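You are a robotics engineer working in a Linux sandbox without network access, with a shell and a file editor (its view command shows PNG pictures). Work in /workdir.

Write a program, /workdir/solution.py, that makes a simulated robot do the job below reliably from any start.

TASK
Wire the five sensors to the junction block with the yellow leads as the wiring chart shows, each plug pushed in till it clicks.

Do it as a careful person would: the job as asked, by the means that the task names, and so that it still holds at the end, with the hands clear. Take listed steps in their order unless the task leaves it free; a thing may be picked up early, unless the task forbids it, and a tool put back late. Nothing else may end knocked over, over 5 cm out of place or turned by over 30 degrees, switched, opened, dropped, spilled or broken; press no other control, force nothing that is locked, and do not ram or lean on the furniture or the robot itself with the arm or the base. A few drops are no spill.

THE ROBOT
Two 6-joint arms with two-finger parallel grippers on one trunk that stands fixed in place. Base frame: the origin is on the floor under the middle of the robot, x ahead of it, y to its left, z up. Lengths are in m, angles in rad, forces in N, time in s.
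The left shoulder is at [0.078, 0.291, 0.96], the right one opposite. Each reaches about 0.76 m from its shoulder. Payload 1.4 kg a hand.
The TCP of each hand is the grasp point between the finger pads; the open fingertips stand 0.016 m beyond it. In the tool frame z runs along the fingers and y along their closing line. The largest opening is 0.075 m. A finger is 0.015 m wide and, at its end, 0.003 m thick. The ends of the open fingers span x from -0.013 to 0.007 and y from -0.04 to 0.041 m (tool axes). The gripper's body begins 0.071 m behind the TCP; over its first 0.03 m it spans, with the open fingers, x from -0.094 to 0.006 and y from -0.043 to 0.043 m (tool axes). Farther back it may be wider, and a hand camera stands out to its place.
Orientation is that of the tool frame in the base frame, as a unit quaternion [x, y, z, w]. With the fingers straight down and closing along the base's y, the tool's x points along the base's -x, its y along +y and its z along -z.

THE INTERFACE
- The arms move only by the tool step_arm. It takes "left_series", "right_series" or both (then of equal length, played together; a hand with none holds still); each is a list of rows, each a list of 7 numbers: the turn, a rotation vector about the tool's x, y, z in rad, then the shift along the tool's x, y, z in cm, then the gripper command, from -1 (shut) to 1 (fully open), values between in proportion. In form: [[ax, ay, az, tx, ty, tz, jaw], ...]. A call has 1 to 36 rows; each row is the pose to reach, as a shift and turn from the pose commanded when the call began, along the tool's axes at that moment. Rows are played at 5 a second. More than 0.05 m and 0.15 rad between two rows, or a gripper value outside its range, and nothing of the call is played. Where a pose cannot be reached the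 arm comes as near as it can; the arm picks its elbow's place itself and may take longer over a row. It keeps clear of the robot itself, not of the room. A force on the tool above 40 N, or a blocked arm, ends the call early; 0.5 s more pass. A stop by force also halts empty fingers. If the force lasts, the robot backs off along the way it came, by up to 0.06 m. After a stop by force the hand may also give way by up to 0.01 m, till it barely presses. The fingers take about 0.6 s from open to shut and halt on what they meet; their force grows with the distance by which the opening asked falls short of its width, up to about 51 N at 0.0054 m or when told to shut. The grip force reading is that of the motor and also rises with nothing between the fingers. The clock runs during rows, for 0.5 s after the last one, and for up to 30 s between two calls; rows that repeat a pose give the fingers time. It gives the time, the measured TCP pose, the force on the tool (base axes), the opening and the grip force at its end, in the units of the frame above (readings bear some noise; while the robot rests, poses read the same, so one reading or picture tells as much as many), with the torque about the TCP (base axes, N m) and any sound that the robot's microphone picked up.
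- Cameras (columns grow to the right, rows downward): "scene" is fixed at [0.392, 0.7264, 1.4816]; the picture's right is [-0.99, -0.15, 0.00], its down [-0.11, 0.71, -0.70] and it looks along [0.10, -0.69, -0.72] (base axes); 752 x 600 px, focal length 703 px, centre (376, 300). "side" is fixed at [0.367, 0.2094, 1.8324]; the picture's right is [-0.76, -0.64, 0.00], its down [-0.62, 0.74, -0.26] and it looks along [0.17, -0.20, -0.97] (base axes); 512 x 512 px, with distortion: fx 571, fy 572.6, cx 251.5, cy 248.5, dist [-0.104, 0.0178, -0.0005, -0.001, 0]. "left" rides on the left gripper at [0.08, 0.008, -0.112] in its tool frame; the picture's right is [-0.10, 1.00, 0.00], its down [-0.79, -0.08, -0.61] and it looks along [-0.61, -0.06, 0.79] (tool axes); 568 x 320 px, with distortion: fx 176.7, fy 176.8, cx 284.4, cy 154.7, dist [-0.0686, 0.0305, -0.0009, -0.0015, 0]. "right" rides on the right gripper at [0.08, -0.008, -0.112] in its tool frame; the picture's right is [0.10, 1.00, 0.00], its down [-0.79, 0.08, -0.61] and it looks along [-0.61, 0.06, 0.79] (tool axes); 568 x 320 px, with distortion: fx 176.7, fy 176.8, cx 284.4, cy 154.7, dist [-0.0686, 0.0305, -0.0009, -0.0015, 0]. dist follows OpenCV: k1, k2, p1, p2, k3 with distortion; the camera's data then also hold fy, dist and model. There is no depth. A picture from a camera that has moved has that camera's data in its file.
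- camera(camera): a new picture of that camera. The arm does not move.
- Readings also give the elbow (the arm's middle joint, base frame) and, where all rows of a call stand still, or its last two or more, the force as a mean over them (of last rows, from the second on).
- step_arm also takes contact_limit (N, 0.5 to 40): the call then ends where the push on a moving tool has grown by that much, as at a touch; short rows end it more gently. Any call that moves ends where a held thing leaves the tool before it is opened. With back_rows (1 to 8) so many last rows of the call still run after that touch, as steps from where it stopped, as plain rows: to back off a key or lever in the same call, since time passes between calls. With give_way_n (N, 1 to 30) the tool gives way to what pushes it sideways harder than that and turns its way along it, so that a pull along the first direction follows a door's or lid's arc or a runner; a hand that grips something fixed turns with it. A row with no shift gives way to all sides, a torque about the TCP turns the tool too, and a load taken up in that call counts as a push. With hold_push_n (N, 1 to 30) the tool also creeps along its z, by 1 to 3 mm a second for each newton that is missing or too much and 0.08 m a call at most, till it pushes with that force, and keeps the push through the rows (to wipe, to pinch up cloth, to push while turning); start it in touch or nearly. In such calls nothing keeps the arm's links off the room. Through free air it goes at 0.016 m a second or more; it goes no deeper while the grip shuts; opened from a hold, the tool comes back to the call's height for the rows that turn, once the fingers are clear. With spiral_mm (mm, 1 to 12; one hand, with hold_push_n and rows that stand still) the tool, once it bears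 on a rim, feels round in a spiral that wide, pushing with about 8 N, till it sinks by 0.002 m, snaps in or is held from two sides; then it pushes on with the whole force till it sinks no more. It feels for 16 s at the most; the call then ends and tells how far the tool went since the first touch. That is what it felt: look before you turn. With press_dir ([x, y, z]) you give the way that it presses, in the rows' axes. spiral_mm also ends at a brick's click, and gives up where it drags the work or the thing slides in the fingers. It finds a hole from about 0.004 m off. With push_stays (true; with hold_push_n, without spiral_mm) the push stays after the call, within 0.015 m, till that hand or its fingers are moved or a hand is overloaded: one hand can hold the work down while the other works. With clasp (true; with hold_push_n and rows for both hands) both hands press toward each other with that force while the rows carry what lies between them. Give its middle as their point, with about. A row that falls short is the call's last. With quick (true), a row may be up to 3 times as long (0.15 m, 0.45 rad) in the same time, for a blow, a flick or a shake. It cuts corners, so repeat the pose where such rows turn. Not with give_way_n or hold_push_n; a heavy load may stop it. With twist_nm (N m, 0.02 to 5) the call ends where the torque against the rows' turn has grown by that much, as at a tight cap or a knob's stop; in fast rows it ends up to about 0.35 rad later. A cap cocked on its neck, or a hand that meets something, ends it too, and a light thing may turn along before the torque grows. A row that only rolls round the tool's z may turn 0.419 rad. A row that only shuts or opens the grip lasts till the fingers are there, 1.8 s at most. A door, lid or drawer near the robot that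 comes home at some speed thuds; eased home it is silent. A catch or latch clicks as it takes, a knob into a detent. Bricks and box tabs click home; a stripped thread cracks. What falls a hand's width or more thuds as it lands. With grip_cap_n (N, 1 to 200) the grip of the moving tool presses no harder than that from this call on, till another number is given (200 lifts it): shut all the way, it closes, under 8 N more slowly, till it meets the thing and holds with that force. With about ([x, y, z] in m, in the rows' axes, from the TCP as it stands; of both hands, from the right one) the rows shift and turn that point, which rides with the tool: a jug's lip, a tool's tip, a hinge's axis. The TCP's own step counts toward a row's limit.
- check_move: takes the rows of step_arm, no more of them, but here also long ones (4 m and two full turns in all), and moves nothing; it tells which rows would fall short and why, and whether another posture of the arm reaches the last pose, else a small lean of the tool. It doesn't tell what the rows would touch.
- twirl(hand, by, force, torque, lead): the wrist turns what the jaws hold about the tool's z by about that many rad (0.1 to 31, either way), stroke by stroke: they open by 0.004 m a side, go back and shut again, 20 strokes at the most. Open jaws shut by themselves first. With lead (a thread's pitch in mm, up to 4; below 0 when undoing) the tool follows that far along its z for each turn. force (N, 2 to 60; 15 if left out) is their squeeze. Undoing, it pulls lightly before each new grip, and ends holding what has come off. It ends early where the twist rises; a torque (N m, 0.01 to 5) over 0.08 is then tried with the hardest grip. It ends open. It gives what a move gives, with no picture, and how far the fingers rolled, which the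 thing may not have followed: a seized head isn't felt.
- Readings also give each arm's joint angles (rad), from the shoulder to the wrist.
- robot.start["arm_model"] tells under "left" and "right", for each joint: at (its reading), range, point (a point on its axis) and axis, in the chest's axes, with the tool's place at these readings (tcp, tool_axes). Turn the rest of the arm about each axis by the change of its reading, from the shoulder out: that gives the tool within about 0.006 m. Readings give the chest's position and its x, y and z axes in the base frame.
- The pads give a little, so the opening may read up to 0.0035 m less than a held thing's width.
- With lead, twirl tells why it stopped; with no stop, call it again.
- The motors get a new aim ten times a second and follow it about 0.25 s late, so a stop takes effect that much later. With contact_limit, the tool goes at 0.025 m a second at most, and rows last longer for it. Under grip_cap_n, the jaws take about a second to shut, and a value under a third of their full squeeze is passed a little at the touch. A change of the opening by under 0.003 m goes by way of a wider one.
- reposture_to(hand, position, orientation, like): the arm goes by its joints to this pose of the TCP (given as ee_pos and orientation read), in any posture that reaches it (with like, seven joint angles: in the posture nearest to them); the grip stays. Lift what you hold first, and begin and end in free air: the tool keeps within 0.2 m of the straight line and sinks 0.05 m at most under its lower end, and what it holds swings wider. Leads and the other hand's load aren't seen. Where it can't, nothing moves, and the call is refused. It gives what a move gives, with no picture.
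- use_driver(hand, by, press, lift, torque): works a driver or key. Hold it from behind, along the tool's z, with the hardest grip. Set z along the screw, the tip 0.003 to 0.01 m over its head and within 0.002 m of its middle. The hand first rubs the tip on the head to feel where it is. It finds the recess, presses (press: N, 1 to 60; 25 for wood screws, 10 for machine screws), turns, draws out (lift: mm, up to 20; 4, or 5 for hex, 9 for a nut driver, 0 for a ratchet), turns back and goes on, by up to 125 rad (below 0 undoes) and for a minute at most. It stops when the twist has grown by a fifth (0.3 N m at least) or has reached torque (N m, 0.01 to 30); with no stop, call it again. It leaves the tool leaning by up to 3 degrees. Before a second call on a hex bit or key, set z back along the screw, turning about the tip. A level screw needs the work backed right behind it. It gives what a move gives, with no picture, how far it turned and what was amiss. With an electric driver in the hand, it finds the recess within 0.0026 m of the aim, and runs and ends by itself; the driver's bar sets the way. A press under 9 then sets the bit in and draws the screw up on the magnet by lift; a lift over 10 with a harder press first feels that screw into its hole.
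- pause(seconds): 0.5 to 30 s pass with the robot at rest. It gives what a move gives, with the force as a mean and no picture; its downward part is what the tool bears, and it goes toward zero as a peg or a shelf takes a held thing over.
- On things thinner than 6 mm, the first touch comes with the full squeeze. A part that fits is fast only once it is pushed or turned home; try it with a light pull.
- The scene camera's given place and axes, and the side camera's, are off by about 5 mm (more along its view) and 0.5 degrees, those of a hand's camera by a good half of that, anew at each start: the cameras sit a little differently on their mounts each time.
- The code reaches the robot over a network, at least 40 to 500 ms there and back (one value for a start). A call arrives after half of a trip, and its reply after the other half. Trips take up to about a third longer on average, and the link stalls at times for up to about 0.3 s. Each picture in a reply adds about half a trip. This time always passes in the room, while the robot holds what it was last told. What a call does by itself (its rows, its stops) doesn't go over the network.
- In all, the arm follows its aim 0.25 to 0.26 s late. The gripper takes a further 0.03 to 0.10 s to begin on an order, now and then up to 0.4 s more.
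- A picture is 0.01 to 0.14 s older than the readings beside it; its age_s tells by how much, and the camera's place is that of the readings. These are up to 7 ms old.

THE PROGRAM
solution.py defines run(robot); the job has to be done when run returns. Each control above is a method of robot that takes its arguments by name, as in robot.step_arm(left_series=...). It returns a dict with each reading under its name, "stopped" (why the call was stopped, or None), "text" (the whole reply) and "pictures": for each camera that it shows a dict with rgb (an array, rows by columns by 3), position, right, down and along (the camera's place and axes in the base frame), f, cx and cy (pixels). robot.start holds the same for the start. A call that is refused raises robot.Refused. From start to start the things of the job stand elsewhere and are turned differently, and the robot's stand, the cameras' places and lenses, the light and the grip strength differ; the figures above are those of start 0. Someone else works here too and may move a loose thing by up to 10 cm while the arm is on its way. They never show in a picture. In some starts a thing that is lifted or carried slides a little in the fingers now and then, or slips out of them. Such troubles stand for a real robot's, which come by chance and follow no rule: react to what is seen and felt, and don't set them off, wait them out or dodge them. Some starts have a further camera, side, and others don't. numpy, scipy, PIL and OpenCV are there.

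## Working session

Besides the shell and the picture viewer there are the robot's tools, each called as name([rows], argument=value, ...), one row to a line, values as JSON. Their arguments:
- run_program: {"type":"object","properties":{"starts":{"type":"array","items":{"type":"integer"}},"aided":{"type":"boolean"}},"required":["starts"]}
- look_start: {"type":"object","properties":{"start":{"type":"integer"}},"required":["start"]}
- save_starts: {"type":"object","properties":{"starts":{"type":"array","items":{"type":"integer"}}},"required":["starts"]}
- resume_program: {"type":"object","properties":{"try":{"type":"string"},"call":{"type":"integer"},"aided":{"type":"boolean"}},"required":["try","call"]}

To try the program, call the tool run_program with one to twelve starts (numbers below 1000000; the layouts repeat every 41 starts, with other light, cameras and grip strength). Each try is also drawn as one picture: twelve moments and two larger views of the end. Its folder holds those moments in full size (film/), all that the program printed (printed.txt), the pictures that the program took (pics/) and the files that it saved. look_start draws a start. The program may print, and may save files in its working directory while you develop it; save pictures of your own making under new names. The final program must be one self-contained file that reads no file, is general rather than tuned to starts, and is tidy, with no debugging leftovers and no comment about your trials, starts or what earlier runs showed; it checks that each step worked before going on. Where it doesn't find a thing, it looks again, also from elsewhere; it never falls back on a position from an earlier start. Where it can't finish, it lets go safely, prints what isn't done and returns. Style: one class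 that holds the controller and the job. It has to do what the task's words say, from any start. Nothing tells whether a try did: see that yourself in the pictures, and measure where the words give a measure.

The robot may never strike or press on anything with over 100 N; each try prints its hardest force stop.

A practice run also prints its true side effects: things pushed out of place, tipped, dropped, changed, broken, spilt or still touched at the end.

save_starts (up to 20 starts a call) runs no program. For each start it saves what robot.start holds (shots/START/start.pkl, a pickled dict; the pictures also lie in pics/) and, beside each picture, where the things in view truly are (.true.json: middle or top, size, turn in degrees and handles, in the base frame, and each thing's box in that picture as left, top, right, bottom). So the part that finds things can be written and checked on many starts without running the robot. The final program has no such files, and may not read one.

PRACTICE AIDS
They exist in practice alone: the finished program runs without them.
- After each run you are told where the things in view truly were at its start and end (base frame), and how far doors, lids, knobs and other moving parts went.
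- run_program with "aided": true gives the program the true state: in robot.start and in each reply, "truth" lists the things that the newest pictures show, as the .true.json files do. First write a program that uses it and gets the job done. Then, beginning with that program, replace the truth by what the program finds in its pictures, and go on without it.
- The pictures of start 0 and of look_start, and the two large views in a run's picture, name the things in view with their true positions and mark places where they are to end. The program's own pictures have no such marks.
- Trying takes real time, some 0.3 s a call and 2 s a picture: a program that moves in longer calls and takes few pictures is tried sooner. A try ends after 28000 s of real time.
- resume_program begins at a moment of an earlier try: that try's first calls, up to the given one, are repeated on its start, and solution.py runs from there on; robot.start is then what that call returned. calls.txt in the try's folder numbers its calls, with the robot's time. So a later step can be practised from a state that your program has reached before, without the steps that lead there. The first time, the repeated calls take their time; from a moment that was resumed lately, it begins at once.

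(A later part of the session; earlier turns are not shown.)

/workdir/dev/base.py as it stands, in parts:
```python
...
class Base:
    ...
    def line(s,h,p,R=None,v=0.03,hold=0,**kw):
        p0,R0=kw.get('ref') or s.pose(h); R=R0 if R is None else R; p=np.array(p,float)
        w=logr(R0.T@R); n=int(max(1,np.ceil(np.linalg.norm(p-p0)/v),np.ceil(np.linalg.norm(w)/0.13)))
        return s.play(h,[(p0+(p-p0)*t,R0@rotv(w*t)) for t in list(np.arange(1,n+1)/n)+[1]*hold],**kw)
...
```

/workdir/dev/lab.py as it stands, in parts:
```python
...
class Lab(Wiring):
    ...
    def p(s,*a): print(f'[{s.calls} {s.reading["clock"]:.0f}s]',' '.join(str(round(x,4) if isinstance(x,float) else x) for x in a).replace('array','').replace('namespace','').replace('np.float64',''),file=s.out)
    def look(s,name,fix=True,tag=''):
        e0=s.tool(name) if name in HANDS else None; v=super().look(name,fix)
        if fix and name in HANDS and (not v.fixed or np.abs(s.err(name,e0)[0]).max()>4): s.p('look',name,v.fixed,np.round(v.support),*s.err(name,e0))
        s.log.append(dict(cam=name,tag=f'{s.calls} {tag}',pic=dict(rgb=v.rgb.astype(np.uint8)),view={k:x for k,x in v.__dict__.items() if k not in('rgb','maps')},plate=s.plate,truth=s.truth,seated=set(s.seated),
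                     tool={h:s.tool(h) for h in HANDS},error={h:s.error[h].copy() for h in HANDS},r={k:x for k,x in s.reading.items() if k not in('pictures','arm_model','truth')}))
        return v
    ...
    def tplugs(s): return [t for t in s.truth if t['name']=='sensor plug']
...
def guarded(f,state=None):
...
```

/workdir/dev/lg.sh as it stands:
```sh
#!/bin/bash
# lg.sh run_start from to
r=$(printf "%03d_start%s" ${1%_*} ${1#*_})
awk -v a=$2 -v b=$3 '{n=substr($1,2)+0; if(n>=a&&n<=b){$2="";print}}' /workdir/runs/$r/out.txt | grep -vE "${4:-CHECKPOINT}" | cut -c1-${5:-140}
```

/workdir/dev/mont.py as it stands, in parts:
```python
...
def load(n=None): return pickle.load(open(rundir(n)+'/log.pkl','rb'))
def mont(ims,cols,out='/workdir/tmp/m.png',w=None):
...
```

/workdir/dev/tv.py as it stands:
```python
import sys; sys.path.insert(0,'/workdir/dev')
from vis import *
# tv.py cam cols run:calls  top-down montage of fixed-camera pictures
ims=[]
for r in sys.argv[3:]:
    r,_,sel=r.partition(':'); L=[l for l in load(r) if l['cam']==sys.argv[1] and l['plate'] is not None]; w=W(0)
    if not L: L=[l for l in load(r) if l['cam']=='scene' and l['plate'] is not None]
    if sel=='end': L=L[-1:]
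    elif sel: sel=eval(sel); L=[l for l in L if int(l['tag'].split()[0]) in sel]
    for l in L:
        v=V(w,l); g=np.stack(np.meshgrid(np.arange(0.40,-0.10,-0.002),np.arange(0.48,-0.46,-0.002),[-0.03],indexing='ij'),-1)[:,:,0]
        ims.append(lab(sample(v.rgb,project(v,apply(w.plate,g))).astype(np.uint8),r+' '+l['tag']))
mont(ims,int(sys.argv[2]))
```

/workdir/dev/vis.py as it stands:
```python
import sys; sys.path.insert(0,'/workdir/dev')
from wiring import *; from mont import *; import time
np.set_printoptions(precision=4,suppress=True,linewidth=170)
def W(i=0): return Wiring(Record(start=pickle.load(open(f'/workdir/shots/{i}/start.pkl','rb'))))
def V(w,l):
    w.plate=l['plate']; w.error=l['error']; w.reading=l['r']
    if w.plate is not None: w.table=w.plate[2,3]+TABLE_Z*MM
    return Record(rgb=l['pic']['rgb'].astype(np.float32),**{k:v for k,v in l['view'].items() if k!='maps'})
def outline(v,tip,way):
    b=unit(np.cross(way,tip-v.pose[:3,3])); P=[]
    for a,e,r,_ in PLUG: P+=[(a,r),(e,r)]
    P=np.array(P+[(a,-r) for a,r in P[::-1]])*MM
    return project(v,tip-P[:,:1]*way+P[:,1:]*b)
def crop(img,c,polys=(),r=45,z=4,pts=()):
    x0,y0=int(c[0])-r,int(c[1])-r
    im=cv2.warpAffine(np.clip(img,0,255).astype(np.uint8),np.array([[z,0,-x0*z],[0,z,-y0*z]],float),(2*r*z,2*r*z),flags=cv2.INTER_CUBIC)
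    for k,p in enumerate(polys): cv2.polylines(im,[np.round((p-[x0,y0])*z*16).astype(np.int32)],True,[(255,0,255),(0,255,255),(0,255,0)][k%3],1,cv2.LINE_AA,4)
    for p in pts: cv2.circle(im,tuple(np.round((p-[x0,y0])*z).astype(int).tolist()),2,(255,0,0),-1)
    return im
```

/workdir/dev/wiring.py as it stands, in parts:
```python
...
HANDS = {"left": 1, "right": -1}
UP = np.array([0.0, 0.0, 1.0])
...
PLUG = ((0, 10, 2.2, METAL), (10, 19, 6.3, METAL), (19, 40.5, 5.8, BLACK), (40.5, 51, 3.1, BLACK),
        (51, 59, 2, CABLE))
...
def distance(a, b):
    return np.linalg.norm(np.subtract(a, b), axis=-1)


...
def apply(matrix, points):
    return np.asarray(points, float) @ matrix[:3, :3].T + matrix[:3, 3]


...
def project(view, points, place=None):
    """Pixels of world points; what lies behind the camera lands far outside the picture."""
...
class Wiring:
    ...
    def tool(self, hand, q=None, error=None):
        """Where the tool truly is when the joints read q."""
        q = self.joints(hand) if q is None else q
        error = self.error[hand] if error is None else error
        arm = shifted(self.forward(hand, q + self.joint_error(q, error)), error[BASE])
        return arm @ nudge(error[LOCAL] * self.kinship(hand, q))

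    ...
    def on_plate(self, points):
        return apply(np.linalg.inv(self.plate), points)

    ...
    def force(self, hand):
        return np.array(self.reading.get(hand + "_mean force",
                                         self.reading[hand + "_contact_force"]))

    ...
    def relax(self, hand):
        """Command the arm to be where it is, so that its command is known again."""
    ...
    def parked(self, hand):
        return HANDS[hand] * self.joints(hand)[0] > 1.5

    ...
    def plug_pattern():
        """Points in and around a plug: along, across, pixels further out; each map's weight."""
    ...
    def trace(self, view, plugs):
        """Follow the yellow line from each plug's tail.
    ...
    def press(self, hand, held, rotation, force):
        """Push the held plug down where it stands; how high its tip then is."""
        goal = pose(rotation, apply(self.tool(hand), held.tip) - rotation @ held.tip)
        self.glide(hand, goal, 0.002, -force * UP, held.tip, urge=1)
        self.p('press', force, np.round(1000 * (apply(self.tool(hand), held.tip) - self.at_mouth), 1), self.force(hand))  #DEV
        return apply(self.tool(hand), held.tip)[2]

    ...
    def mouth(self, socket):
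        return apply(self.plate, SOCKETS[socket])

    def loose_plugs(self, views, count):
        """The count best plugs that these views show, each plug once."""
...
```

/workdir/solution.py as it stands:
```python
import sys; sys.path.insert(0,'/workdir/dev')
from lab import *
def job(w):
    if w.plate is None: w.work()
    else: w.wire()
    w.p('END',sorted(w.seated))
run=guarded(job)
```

View /workdir/tmp/m.png

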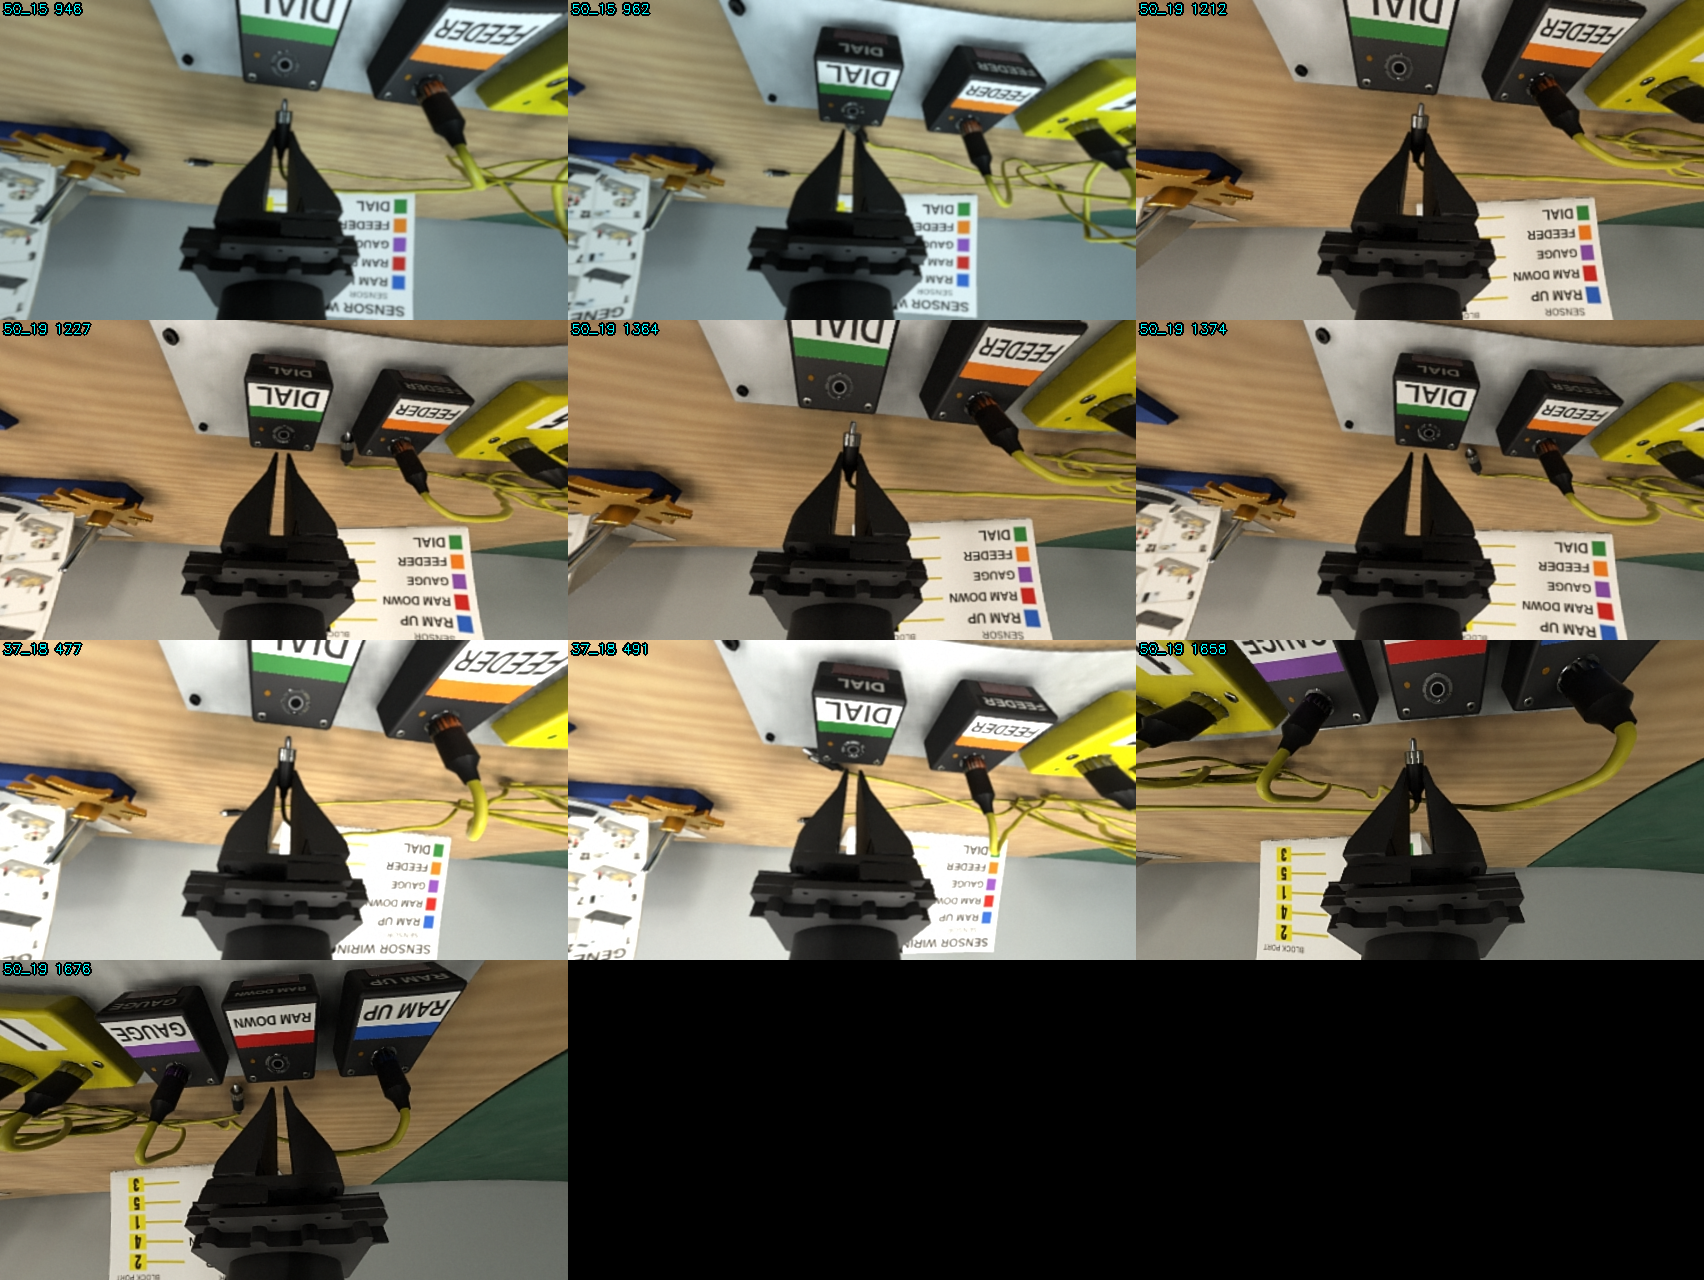

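```bash
cd /workdir; dev/lg.sh 50_19 500 712 "CHECKPOINT|press|est|pivot|look|landed|gentle" 170; python dev/tv.py scene 3 '50_19:[453,452,529,528,587,586,580,629,630,622,623,708,709]'; python -c "
import cv2; im=cv2.imread('tmp/m.png'); cv2.imwrite('tmp/m.png',cv2.resize(im,None,fx=1.35,fy=1.35,interpolation=cv2.INTER_CUBIC))"
```

```text
[523  >> step_arm heard: snap
[529  survey 2 sure -15,340:m0.40l5 margin 11 2s
[529  PLUG 6 [ 0.0487 0.3486 -0.0255] [-0.2191 0.9757 0. ] ('left', (0.0), 0.35, (0.13))
[531  pick fit [ 0.0513 0.346 -0.0255] [ 0.5786 -0.8156 0. ] 0.2888
[534  survey 2 UNSURE 51,346:m0.52l28 -15,340:m0.40l5 margin 3 2s
[544  survey 6 sure -15,340:m0.40l3 margin 11 5s
[544  PLUG 6 [ 0.0513 0.346 -0.0255] [ 0.5786 -0.8156 0. ] ('left', (0.0), 0.35, (0.0))
[546  pick fit [ 0.0506 0.3506 -0.0255] [-0.229 0.9734 0. ] 0.569
[559  survey 6 sure -15,340:m0.40l3 margin 11 9s
[559  SHIFT [ 0.0506 0.3506 -0.0255] left (yaw=(0.0), tilt=0, lean=(0.0), back=0.036, radius=0.0065, toe=-0.0, cost=(0.0)) [ 0.085 0.38 -0.0255] [-0.2622 0.965 0. ]
[561  pick fit [ 0.0459 0.3458 -0.0255] [-0.706 0.7082 0. ] 0.3235
[563  pick fit [ 0.0452 0.3459 -0.0255] [-0.7066 0.7076 0. ] 0.2708
[566  high [ 1.1 1.6 10.1] [ 0. -0.4 0.3]
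[571  shut 0.0109 26.0 [ 5.2 -1.7 9.2] [-0.4 -1. -0.2]
[587  survey 6 sure -14,341:m0.39l2 margin 11 5s
[587  DRAG [ 0.0475 0.356 -0.0255] left (yaw=(0.0), tilt=0, lean=(0.0), back=0.028, radius=0.002, toe=-0.0, cost=(0.0)) [ 0.0632 0.2954 -0.03 ] [ 0.17 0.34 -0.016]
[589  pick fit [ 0.0619 0.2951 -0.03 ] [-0.2624 0.965 0. ] 0.9864
[591  pick fit [ 0.0619 0.2951 -0.03 ] [-0.2546 0.9671 0. ] 0.9994
[597  cable 0.0038
[598  CLEAR 0.2
[620  survey 2 UNSURE margin 1 3s
[630  survey 6 UNSURE margin 1 6s
[630  PLUG 6 [ 0.075 0.371 -0.0255] [-0.3271 0.945 0. ] ('left', (0.0), 0.35, (0.0))
[632  pick fit [ 0.0777 0.3678 -0.0255] [-0.3198 0.9475 0. ] 0.3757
[634  pick fit [ 0.077 0.3676 -0.0255] [-0.3207 0.9472 0. ] 0.3353
[637  high [-1.5 4.2 6.4] [ 1.8 0.3 -0.1]
[642  shut 0.0125 35.1 [1.2 1.7 5.3] [ 0.8 -0.1 -0.2]
[692  >> step_arm left hand out of reach, approached as far as the arm can: row 6 (row 6: the arm would meet the robot's body; short by 0.005 m and 0.035 rad)
[692  >> step_arm heard: snap
[699  survey 2 UNSURE 182,-24:m0.55l4 single 2s
[709  survey 6 sure 5s
[709  PLUG 1 [ 0.1821 -0.0244 -0.0255] [ 0.0929 -0.9957 0. ] ('left', (-0.25), 0.35, (0.0))
[711  pick fit [ 0.182 -0.0245 -0.0255] [ 0.0867 -0.9962 0. ] 0.6266
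```

View /workdir/tmp/m.png

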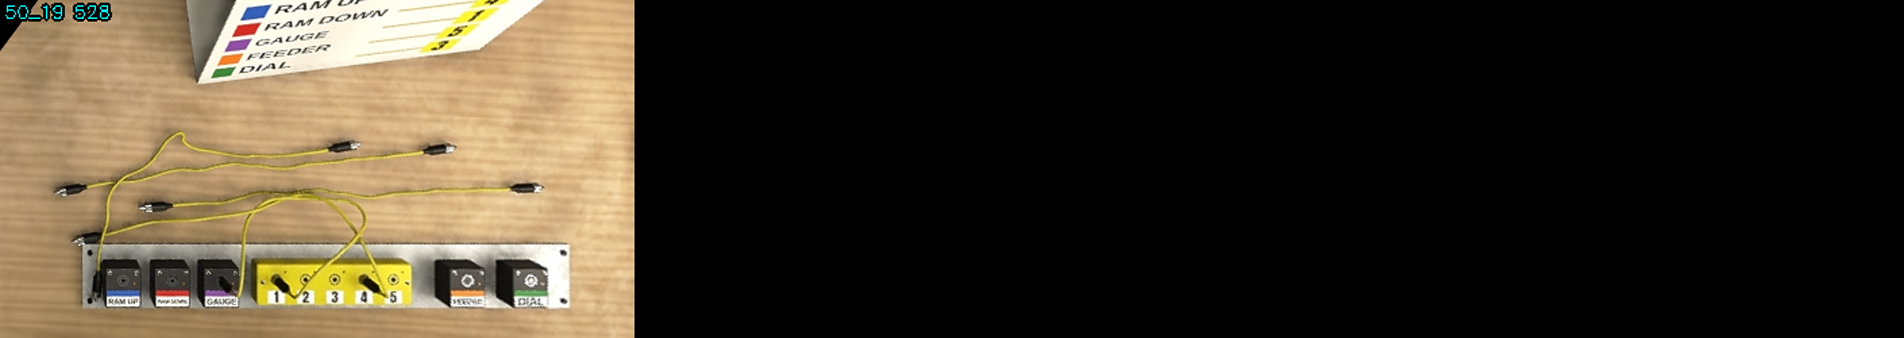

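```bash
cd /workdir; python dev/tv.py scene 3 '50_19:range(570,710)'; python -c "
import cv2; im=cv2.imread('tmp/m.png'); cv2.imwrite('tmp/m.png',cv2.resize(im,None,fx=1.35,fy=1.35,interpolation=cv2.INTER_CUBIC))"; dev/lg.sh 50_19 26 340 "CHECKPOINT|press|est|pivot|look|landed|gentle|follow|peel|fit" 130;  grep peel runs/050_start19/out.txt | awk '{printf "%.1f/%.0f ", $5, 1000*$6}'
```

```text
[26  chart [ 0.2695 0.0198 -0.0374] 0.613 [7.6275 8.9696] [4 3 2 1 0] [2 4 0 3 1]
[28  survey 2 sure 3s
[28  FREE [ 0.3269 0.3496 -0.0255] [0.1524 0.9883 0. ] left ((0.0), 0, (-0.26), (0.39))
[36  pushed [0.8 0.1 1.4] [-0. -0.3 0. ]
[40  shut 0.0128 42.2 [ 0.3 -0.1 1.2] [ 0.1 -0.2 -0.1]
[41  plan pull [ 0. 0. -0.6 0.0776 0.0657]
[41  draw [-0.9213 0.3887 0. ] 0.1298
[175  survey 2 sure 3s
[177  FREE [ 0.1158 0.3119 -0.0255] [-0.935 0.3546 0. ] left ((0.0), 0, (0.0), (0.0))
[183  high [-1.3 -0.7 3.3] [ 0. -0.1 -0. ]
[188  shut 0.0128 56.1 [1.6 1.2 3. ] [ 0. -0.1 -0. ]
[189  plan pull [ 0. 0. -0.6 0.0905 0.0503]
[189  draw [-0.8893 0.4573 0. ] 0.1606
[314  survey 2 UNSURE 186,-26:m0.54l4 single 3s
[324  survey 6 UNSURE 186,-26:m0.54l4 single 9s
[328  survey 2 UNSURE 185,-26:m0.53l4 single 3s
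[338  survey 6 sure 25,-526:m0.41l10 6s
[338  PLUG 0 [ 0.0791 -0.2717 -0.0255] [-0.0187 -0.9998 0. ] ('right', (0.0), 0.35, (0.0))
1.5/1 3.0/2 4.1/3 5.0/5 5.9/7 6.4/9 7.2/12 8.8/12 8.9/15 9.8/17 10.1/20 10.9/22 10.6/26 10.8/29 10.7/32 11.2/35 11.1/38 10.9/42 10.8/45 11.2/48 11.9/50 12.5/52 12.9/54 13.3/57 13.8/59 14.4/61 13.8/65 14.1/68 14.6/70 1.0/2 2.0/5 1.6/11 2.1/15 2.3/19 2.3/24 2.8/28 3.6/31 3.9/34 4.7/37 5.3/41 5.7/44 6.4/47 7.2/50 7.9/53 8.2/57 7.7/62 8.0/66 8.2/70 8.5/73 8.5/78 8.6/82 9.5/84 1.8/103 0.3/110 1.1/112 
```

View /workdir/tmp/m.png

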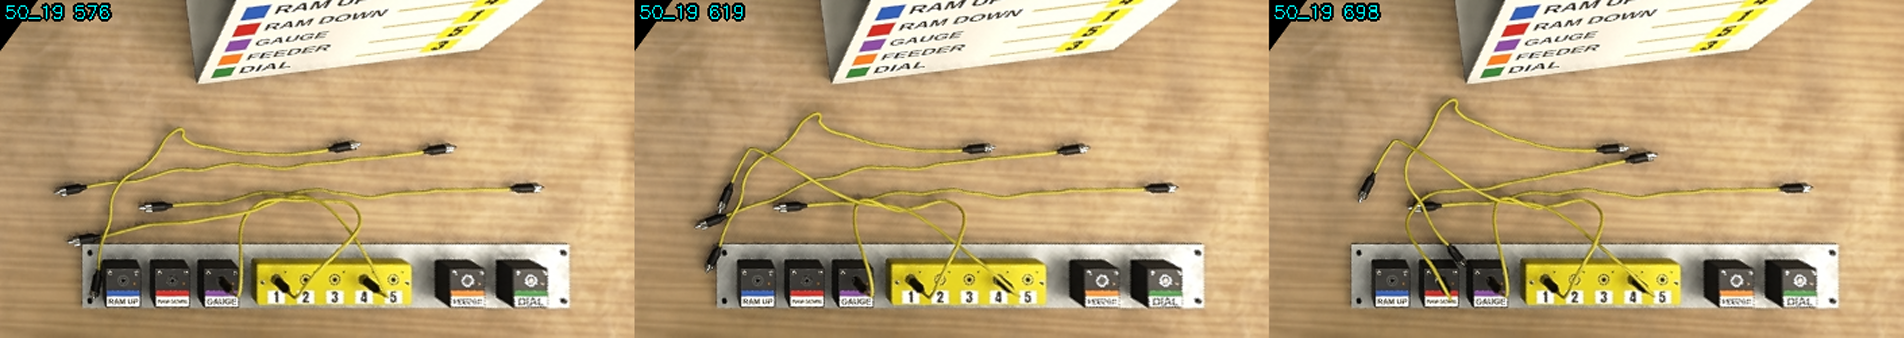

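```bash
cd /workdir; for f in runs/03[347]_start*/out.txt runs/050_start*/out.txt; do awk -v f=${f:5:11} '/survey/{s=$0} /\] PLUG/{if(match(s,/margin [0-9]+/)){m=substr(s,RSTART+7,RLENGTH-7)+0; print (m<9? m" "f" "$1: "big")}}' $f; done | sort | uniq -c | tr '\n' ';'; cat > dev/t38.py <<'EOF'
import sys,glob; sys.path.insert(0,'/workdir/dev')
from vis import *
def restore(r,n,upto):
    a,b=r.split('_'); d='runs/%03d_start%s'%(int(a),b); w=W(0); w.p=print
    L=[l for l in load(r) if n<int(l['tag'].split()[0])<=upto]; vs=[V(w,l) for l in L]
    w.__dict__.update(pickle.load(open(f'{d}/state_{n}.pkl','rb'))); w.pattern=w.plug_pattern(); return w,vs
if __name__=='__main__':
    w,vs=restore('50_19',618,630)
    plugs=w.loose_plugs(vs,9)
    print([tuple(np.round(1000*w.on_plate(p.waist)[:2]).tolist()) for p in plugs],np.round([p.match for p in plugs],2))
    T=np.array([w.trace(v,plugs)[0] for v in vs])
    for a,b in itertools.combinations(range(len(plugs)),2):
        if T[:,a,b].min()<22: print(a,b,np.round(T[:,a,b]))
EOF
python dev/t38.py
```

```text
      1 0 037_start14 [378;      1 0 050_start17 [890;      1 1 037_start14 [394;      1 1 050_start17 [1016;      1 1 050_start17 [1062;      1 1 050_start17 [1132;      1 1 050_start19 [630;      1 2 037_start6/ [504;      1 2 050_start17 [1147;      1 2 050_start17 [1270;      1 2 050_start17 [146;      1 2 050_start19 [772;      1 3 037_start6/ [115;      1 4 050_start15 [672;      1 4 050_start15 [689;      1 4 050_start17 [844;      1 4 050_start19 [1063;      1 4 050_start19 [921;      1 4 050_start19 [986;      1 5 050_start17 [435;      1 6 050_start12 [105;      1 7 037_start19 [482;      1 7 050_start17 [708;      1 8 037_start13 [469;      1 8 037_start6/ [152;      1 8 050_start17 [407;    144 big;[(97.0, 250.0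), (112.0, 346.0), (75.0, 371.0), (20.0, 367.0), (123.0, -296.0), (183.0, -25.0), (181.0, -165.0), (28.0, -527.0), (-5.0, -526.0)] [0.64 0.61 0.6  0.58 0.57 0.56 0.51 0.4  0.36]
0 4 [15. 11.  9. 10.  9. 14.]
1 6 [17. 13. 17. 17. 16. 22.]
2 6 [15.  9. 12. 13. 63. 22.]
```

```bash
cd /workdir; python dev/tv.py scene 4 '50_17:[27,28,86,87,134,135,136,191,192,193,208,209,241,242,276,277,332,333,406,407,463,464,544,545,649,650,703,704,816,817,806,807]'; dev/lg.sh 50_17 26 345 "CHECKPOINT|press|est|pivot|look|landed|gentle|follow|peel" 150
```

```text
[28  calibrate right True [43. 43.]
[30  calibrate right True [54. 92.]
[32  calibrate right False [0. 0.]
[34  stretch right True [47. 51.]
[35  chart [ 0.3183 0.0452 -0.1999] 0.5971 [4.5267 7.4576] [4 3 2 1 0] [2 4 0 3 1]
[36  survey 1 sure 1s
[36  FREE [ 0.3186 -0.3609 -0.0255] [ 0.1858 -0.9826 0. ] right ((0.0), 0, (0.0), (0.0))
[39  pick fit [ 0.3155 -0.3647 -0.0255] [ 0.1642 -0.9864 0. ] 0.7057
[41  pick fit [ 0.3161 -0.3664 -0.0255] [ 0.1694 -0.9855 0. ] 0.6377
[48  shut 0.0124 43.4 [-2.5 -0.9 -2.7] [-0.1 0.7 -0.2]
[49  plan pull [ 0. 0. -0.6 0.1102 0.037 ]
[49  draw [-0.8611 -0.5084 0. ] 0.2046
[65  survey 1 UNSURE 218,183:m0.60l1 single 1s
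[75  survey 5 UNSURE 214,179:m0.64l2 single 8s
[77  survey 1 UNSURE 218,183:m0.60l1 single 1s
[87  survey 5 sure 57,-294:m0.46l10 7s
[87  PLUG 0 [ 0.0964 -0.1935 -0.0255] [ 0.0812 -0.9967 0. ] ('right', (0.0), 0.35, (0.0))
[90  pick fit [ 0.0969 -0.1904 -0.0255] [ 0.0399 -0.9992 0. ] 0.6039
[92  pick fit [ 0.0967 -0.1897 -0.0255] [ 0.0659 -0.9978 0. ] 0.5591
[96  shut 0.0124 51.0 [-2.2 -2. -0.2] [-0.6 0.5 0.4]
[131  >> step_arm heard: snap
[136  survey 1 UNSURE margin 2 1s
[146  survey 5 UNSURE margin 2 7s
[146  PLUG 7 [ 0.1285 0.3772 -0.0255] [0.1619 0.9868 0. ] ('left', (0.0), 0.35, (0.0))
[149  pick fit [ 0.1292 0.3757 -0.0255] [0.1338 0.991 0. ] 0.4889
[151  pick fit [ 0.1293 0.3772 -0.0255] [0.1487 0.9889 0. ] 0.4173
[154  high [ 1.2 -0.5 2.7] [ 0.6 0.1 -0.6]
[159  shut 0.0124 49.3 [-1.3 0.6 2.6] [0.6 0.1 0.3]
[188  >> step_arm heard: snap
[193  survey 1 sure 126,264:m0.36l1 1s
[193  DRAG [ 0.0299 0.0249 -0.0195] left (yaw=(0.0), tilt=0, lean=(0.0), back=0.028, radius=0.002, toe=-0.0, cost=(0.0)) [ 0.0699 0.102 -0.03 ] [ 0.16
[195  pick fit [ 0.0441 0.0727 -0.03 ] [-0.814 0.5808 0. ] 0.1528
[195  CLEAR 1.0
[209  survey 1 sure 2s
[209  DRAG [ 0.0299 0.0252 -0.0195] left (yaw=(0.0), tilt=0, lean=(0.0), back=0.028, radius=0.002, toe=-0.0, cost=(0.0)) [ 0.0548 0.1082 -0.03 ] [ 0.1
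[211  pick fit [ 0.0534 0.073 -0.03 ] [-0.9668 0.2554 0. ] 0.337
[213  pick fit [ 0.0529 0.0714 -0.03 ] [-0.9874 0.158 0. ] 0.534
[219  cable 0.004
[220  CLEAR 1.2
[242  survey 1 sure 1s
[242  PLUG 3 [ 0.1207 -0.276 -0.0255] [ 0.0298 -0.9996 0. ] ('right', (0.0), 0.35, (0.0))
[244  pick fit [ 0.1202 -0.2762 -0.0255] [ 0.0161 -0.9999 0. ] 0.5111
[246  pick fit [ 0.1203 -0.2761 -0.0255] [ 0.026 -0.9997 0. ] 0.445
[250  shut 0.0124 43.3 [-0.3 -0.7 2.8] [-0.7 -0.2 0.3]
[264  >> step_arm stopped in row 5 (right hand): the held thing left the tool; the commanded pose is now the measured one
[270  ASIDE [ 0.17 -0.3 -0.0255] 0.008
[277  survey 1 UNSURE 132,302:m0.58l1 single 1s
[287  survey 5 sure 5s
[287  PLUG 3 [ 0.0479 0.0186 -0.0255] [0.0152 0.9999 0. ] ('left', (0.0), 0.25, (0.26))
[290  pick fit [ 0.0415 0.0197 -0.0255] [0.0458 0.999 0. ] 0.4754
[303  survey 5 sure 4s
[303  SHIFT [ 0.0418 0.0199 -0.0255] left (yaw=(0.0), tilt=0, lean=(0.26), back=0.017, radius=0.0065, toe=-0.0, cost=(0.39)) [ 0.11 -0.02 -0.0255] [-0
[305  pick fit [ 0.0421 0.0205 -0.0255] [-0.9746 0.224 0. ] 0.3333
[318  survey 5 sure 6s
[318  DRAG [ 0.0477 0.0181 -0.0255] left (yaw=(0.0), tilt=0, lean=(0.0), back=0.028, radius=0.002, toe=-0.0, cost=(0.0)) [ 0.0539 -0.0361 -0.03 ] [ 0.
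[321  pick fit [ 0.0473 -0.0377 -0.03 ] [-0.0575 0.9983 0. ] 0.9029
[323  pick fit [ 0.0469 -0.0377 -0.03 ] [-0.0369 0.9993 0. ] 0.9863
[329  high [ 1.3 0.7 19.2] [ 0.2 -0.3 0.1]
[335  cable 0.0038
[343  survey 1 sure 1s
[343  PLUG 4 [ 0.2236 0.3017 -0.0255] [0.593 0.8052 0. ] ('left', (0.25), 0.35, (0.0))
```

View /workdir/tmp/m.png

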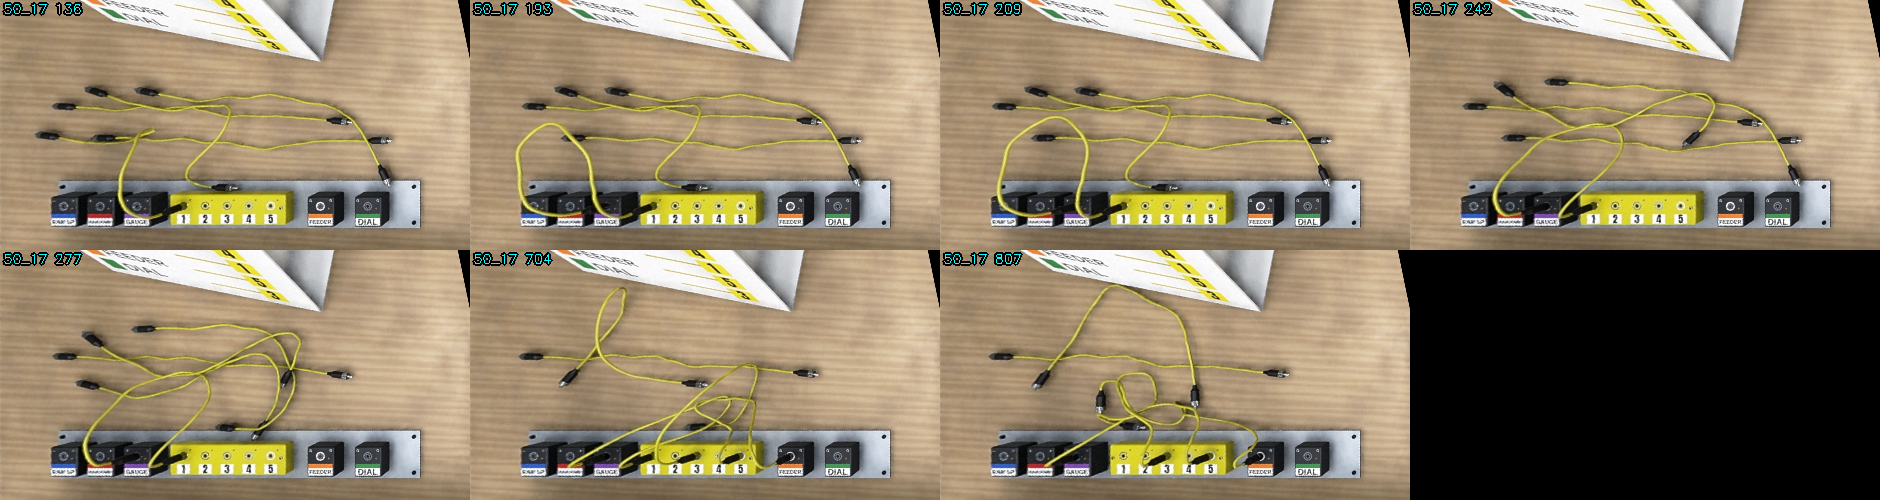

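```bash
cd /workdir; cat > dev/t39.py <<'EOF'
import sys,glob,re; sys.path.insert(0,'/workdir/dev')
from vis import *
N=M=0
for r in sys.argv[1:]:
  for d in sorted(glob.glob('/workdir/runs/%03d_start*'%int(r))):
    S=sorted((int(f.split('_')[-1][:-4]),f) for f in glob.glob(d+'/state_*.pkl')); S=[(n,pickle.load(open(f,'rb'))) for n,f in S]
    ev=[(int(l.split()[0][1:]),l.split()[2][0]+(l.split()[3] if 'PLUG' in l else ''),np.array(re.findall(r'-?\d*\.\d*',l.split('[',2)[2])[:3],float)) for l in open(d+'/out.txt') if re.search(r'\] (PLUG|SHIFT|DRAG|FREE)',l)]
    out=[]
    for (n0,_),(n1,a),(n2,b) in zip(S,S[1:],S[2:]):
        e=[x for x in ev if n0<=x[0]<n1]
        if not e or not a['layout'] or not b['layout']: continue
        P=np.linalg.inv(a['plate']); A=[x for x in a['layout'].ends if getattr(x,'real',0) and x.socket is None]
        B=[apply(P,x.line.points[0]+0.023*x.way) for x in b['layout'].ends if x.socket is None]
        own=min(A,key=lambda x:distance(apply(P,x.line.points[0]),e[0][2])); N+=len(A)>2
        mv=[x for x in A if x is not own and x is not own.mate and distance(B,apply(P,x.waist)).min()>0.04 and x.match>0.45]
        if mv: M+=1; out.append(f'{e[0][0]}{e[0][1]}#{len(a["seated"])}x{len(mv)}')
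    print(d[14:],' '.join(out))
print(M,N)
EOF
python dev/t39.py 37 50
```

```text
037_start0 
037_start11 
037_start13 
037_start14 394P8#4x2 444P3#5x1
037_start18 284P6#6x1 334P2#7x1
037_start19 174F#0x1 377P7#2x1 432P4#3x2 482P8#4x1 761P2#7x1
037_start3 260P6#6x1 332P2#7x1
037_start4 97P0#1x1
037_start5 
037_start6 130S#1x1
037_start7 268P6#6x1
037_start9 192P8#4x1 240P3#5x2 287P6#6x2
050_start10 363P6#6x1
050_start12 48P4#1x1 292P3#5x1
050_start13 82P8#2x2
050_start14 
050_start15 28F#0x1 49F#0x1
050_start16 
050_start17 242P3#2x1 464S#3x1 708P9#5x1 890P9#4x1 1062P9#5x2 1175D#5x1
050_start19 630P6#4x2 833P4#7x1
050_start2 
050_start86 548P6#6x1 611P2#7x1 668P9#8x1
34 325
```

```bash
cd /workdir; for a in "13 600 648" "15 860 897" "15 400 434" "10 230 267" "19 1550 1584"; do set -- $a; echo == $a; dev/lg.sh 50_$1 $2 $3 "CHECKPOINT|survey|look|pivot|flat|over|PLUG|SHIFT|seen|lifted|CLEAR" 100; done; grep -h -o "sensor plug middle \[[^]]*0.79[5-9]\]" -r runs/037*/printed.txt | head
```

```text
== 13 600 648
[630  walled est [11.6 0.3 47.8] 24 0.22 tilt 3
[634  again est [12.8 0.5 47.3] 26 0.34 tilt 2
[638  touch est [11.6 0.3 47.8] 24 0.22 tilt 0
[639  press 4 [-1.6 -0.1 -2.9] [-2.2 0.6 3. ]
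[640  press 9 [-2.3 -0.5 -5.2] [0.7 0.8 7.7]
[641  press 15 [-4.4 -0.5 -8.7] [ 1.8 -0.5 12.2]
[642  >> step_arm heard: snap
[642  press 16 [ -5.3 0.8 -12.7] [-2.9 0.5 14.1]
== 15 860 897
[874  walled est [15.2 -0.2 44.4] 25 0.25 tilt 4
[878  again est [15.9 -0.2 44.6] 26 0.3 tilt 1
[884  touch est [15.2 -0.2 44.4] 25 0.25 tilt 1
[885  press 4 [-0.9 -0.2 -4.5] [-2.6 2.7 3.3]
[886  press 9 [-3. -1.5 -7.2] [ 2.7 -2.6 7.8]
[887  press 15 [-4.4 -1.8 -9.1] [ 1.6 -0.6 14.5]
[888  press 16 [ -3.3 0.1 -10.8] [-3.9 2.6 15.7]
[889  press 16 [ -4.5 -1.5 -11.1] [ 1.1 -1. 15.7]
[890  press 17 [ -3.1 -0.1 -12.1] [-2.5 2.6 17.5]
[891  >> step_arm heard: snap
[891  press 17 [ -3.9 -0.3 -12.5] [ 0.7 -1.7 16.9]
== 15 400 434
[415  walled est [11. -0.4 43.7] 24 0.19 tilt 4
[419  again est [12.2 -0.3 43.1] 27 0.27 tilt 3
[424  touch est [11. -0.4 43.7] 24 0.19 tilt 0
[425  press 4 [-0.6 -1.5 -3. ] [-0.6 -0.9 3.5]
[426  press 9 [-1. -1.3 -5.5] [0.8 1.3 7. ]
[427  press 15 [ -3.4 -1.6 -10.3] [0.7 1.2 9.3]
[428  >> step_arm heard: snap
[428  press 16 [ -3.3 -1.8 -11.9] [-2.7 0. 14.1]
== 10 230 267
[241  walled est [ 8.6 -0.1 48.1] 22 0.2 tilt 3
[245  again est [ 9.1 -0.1 47.8] 23 0.29 tilt 1
[257  touch est [ 8.6 -0.1 48.1] 22 0.2 tilt 0
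[258  press 4 [-0.9 -1.2 -2.4] [2.6 1.6 2.2]
[259  press 9 [-1.6 -1.3 -6.1] [-0.6 0.8 5.3]
[260  press 15 [ -2.9 -2. -10. ] [0.9 0.7 9.1]
[261  >> step_arm heard: snap
[261  press 16 [ -2.8 -1.9 -12.6] [-4.2 0.3 15.4]
== 19 1550 1584
[1566  walled est [11. -0.3 41.5] 18 0.17 tilt 3
[1567  >> step_arm heard: pop
[1570  again est [11.8 -0.4 41.6] 19 0.28 tilt 1
[1574  touch est [11. -0.3 41.5] 18 0.17 tilt 0
[1575  press 4 [-0.7 -0.1 -2.8] [-0.5 -1.1 4.7]
[1576  press 9 [-1. 0.2 -5.1] [0.1 0.2 8.3]
[1577  press 15 [-1.5 0.7 -6.7] [ 0.9 -0.5 12.7]
[1578  >> step_arm heard: snap
[1578  press 16 [ -1.9 0.1 -10.3] [-2. -0.8 11.7]
[1584  FAINT 6 0.013583975
[1584  UNSEATED 6
```

```bash
cd /workdir; cat > dev/sk.py <<'EOF'
import sys; sys.path.insert(0,'/workdir/dev')
from vis import *
# sk.py cols run:socket:from ...  fixed-camera crops of a socket over time
ims=[]
for r in sys.argv[2:]:
    r,s,n=r.split(':'); w=W(0)
    L=[l for l in load(r) if l['cam']=='scene' and int(l['tag'].split()[0])>=int(n)]
    for l in L[:3]+L[-1:]:
        v=V(w,l); m=w.mouth(int(s)); ims.append(lab(crop(v.rgb,project(v,m+0.02*UP),[outline(v,m-0.010*UP,-UP)],r=28,z=4),r+' '+l['tag']))
mont(ims,int(sys.argv[1]))
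EOF
python dev/sk.py 8 50_13:9:640 50_15:2:890 50_15:8:420 50_10:8:255
```

```text
(no output)
```

View /workdir/tmp/m.png

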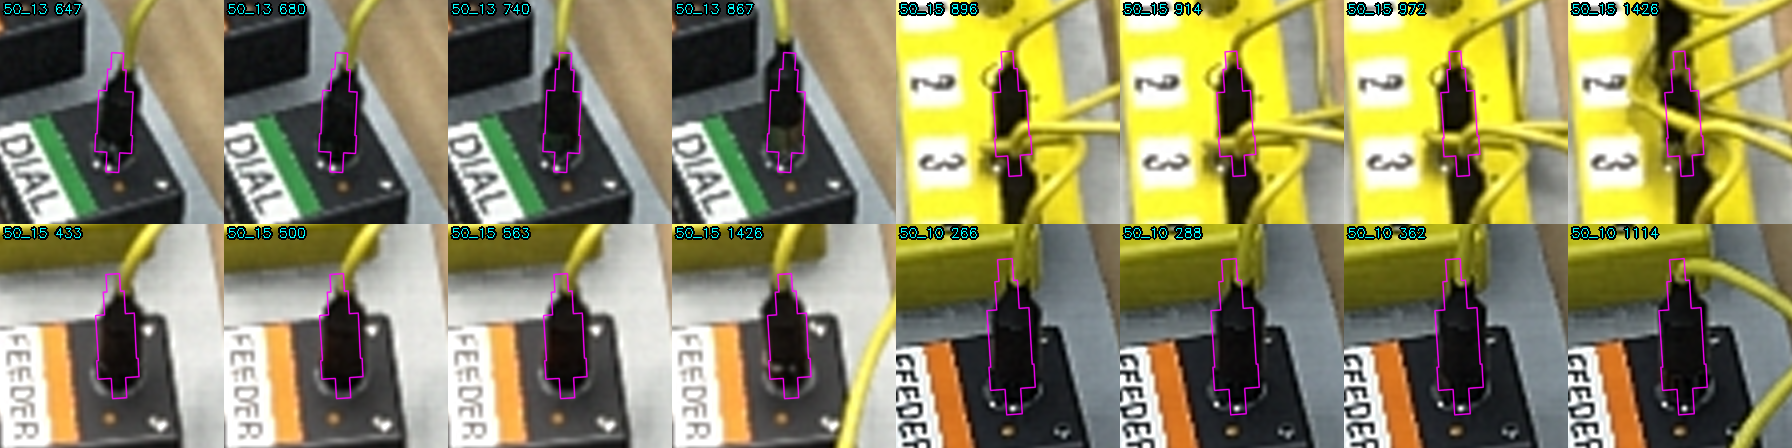

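```bash
cd /workdir; grep -n -E "snap|CHECK|PLUG" runs/050_start2/out.txt | head -5 | cut -c1-120; cat > dev/exp_latch.py <<'EOF'
import sys,glob; sys.path.insert(0,'/workdir/dev')
from lab import *
def job(w):
    h=[h for h in HANDS if not w.parked(h)][0]
    w.jaw[h]=0; w.relax(h); w.look(h)
    s=min(range(10),key=lambda s:distance(w.mouth(s),w.tool(h)[:3,3])); w.at_mouth=w.mouth(s)
    T=w.tool(h); held=Record(tip=apply(np.linalg.inv(T),w.mouth(s)-0.01*UP))
    def st(tag):
        w.look(h,False); t=min(w.tplugs(),key=lambda t:distance(t['centre'],w.mouth(s))); w.p('STATE',tag,t['centre'],t['tilt'],t['yaw'],w.sounds,round(w.force(h)[2],1),round(1000*(apply(w.tool(h),held.tip)-w.at_mouth)[2],1)); w.sounds=[]; return t
    w.p(st('start'))
    for f in (10,18): w.press(h,held,T[:3,:3],f); st(f)
    z0=st('home')['centre'][2]
    for want in (0.0009,0.0019,0.0029,0.0039,0.009):
        for f in (-4,-8,-11,-13,-15,-17,-18,-19,-20,-21,-22,-23,-24,-25):
            w.press(h,held,T[:3,:3],f)
            if st(f)['centre'][2]-z0>want: break
        w.press(h,held,T[:3,:3],0); st('rest')
        if want>0.005: break
        for f in (4,8,11,14,17,20): w.press(h,held,T[:3,:3],f); st(f)
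def run(robot): guarded(job,sorted(glob.glob('/workdir/runs/050_start2/state_2?.pkl'))[-1])(robot)
EOF
cp dev/exp_latch.py solution.py; ls runs/050_start2/state_??.pkl
```

```text
14:[26 70s] CHECKPOINT None
16:[28 70s] CHECKPOINT None
18:[30 70s] PLUG 4 [ 0.1085  0.3297 -0.0255] [0.059  0.9983 0.    ] ('left', (0.0), 0.35, (0.0))
35:[68 136s]    >> step_arm heard: snap
37:[72 150s] CHECKPOINT None
runs/050_start2/state_26.pkl
runs/050_start2/state_28.pkl
runs/050_start2/state_72.pkl
```

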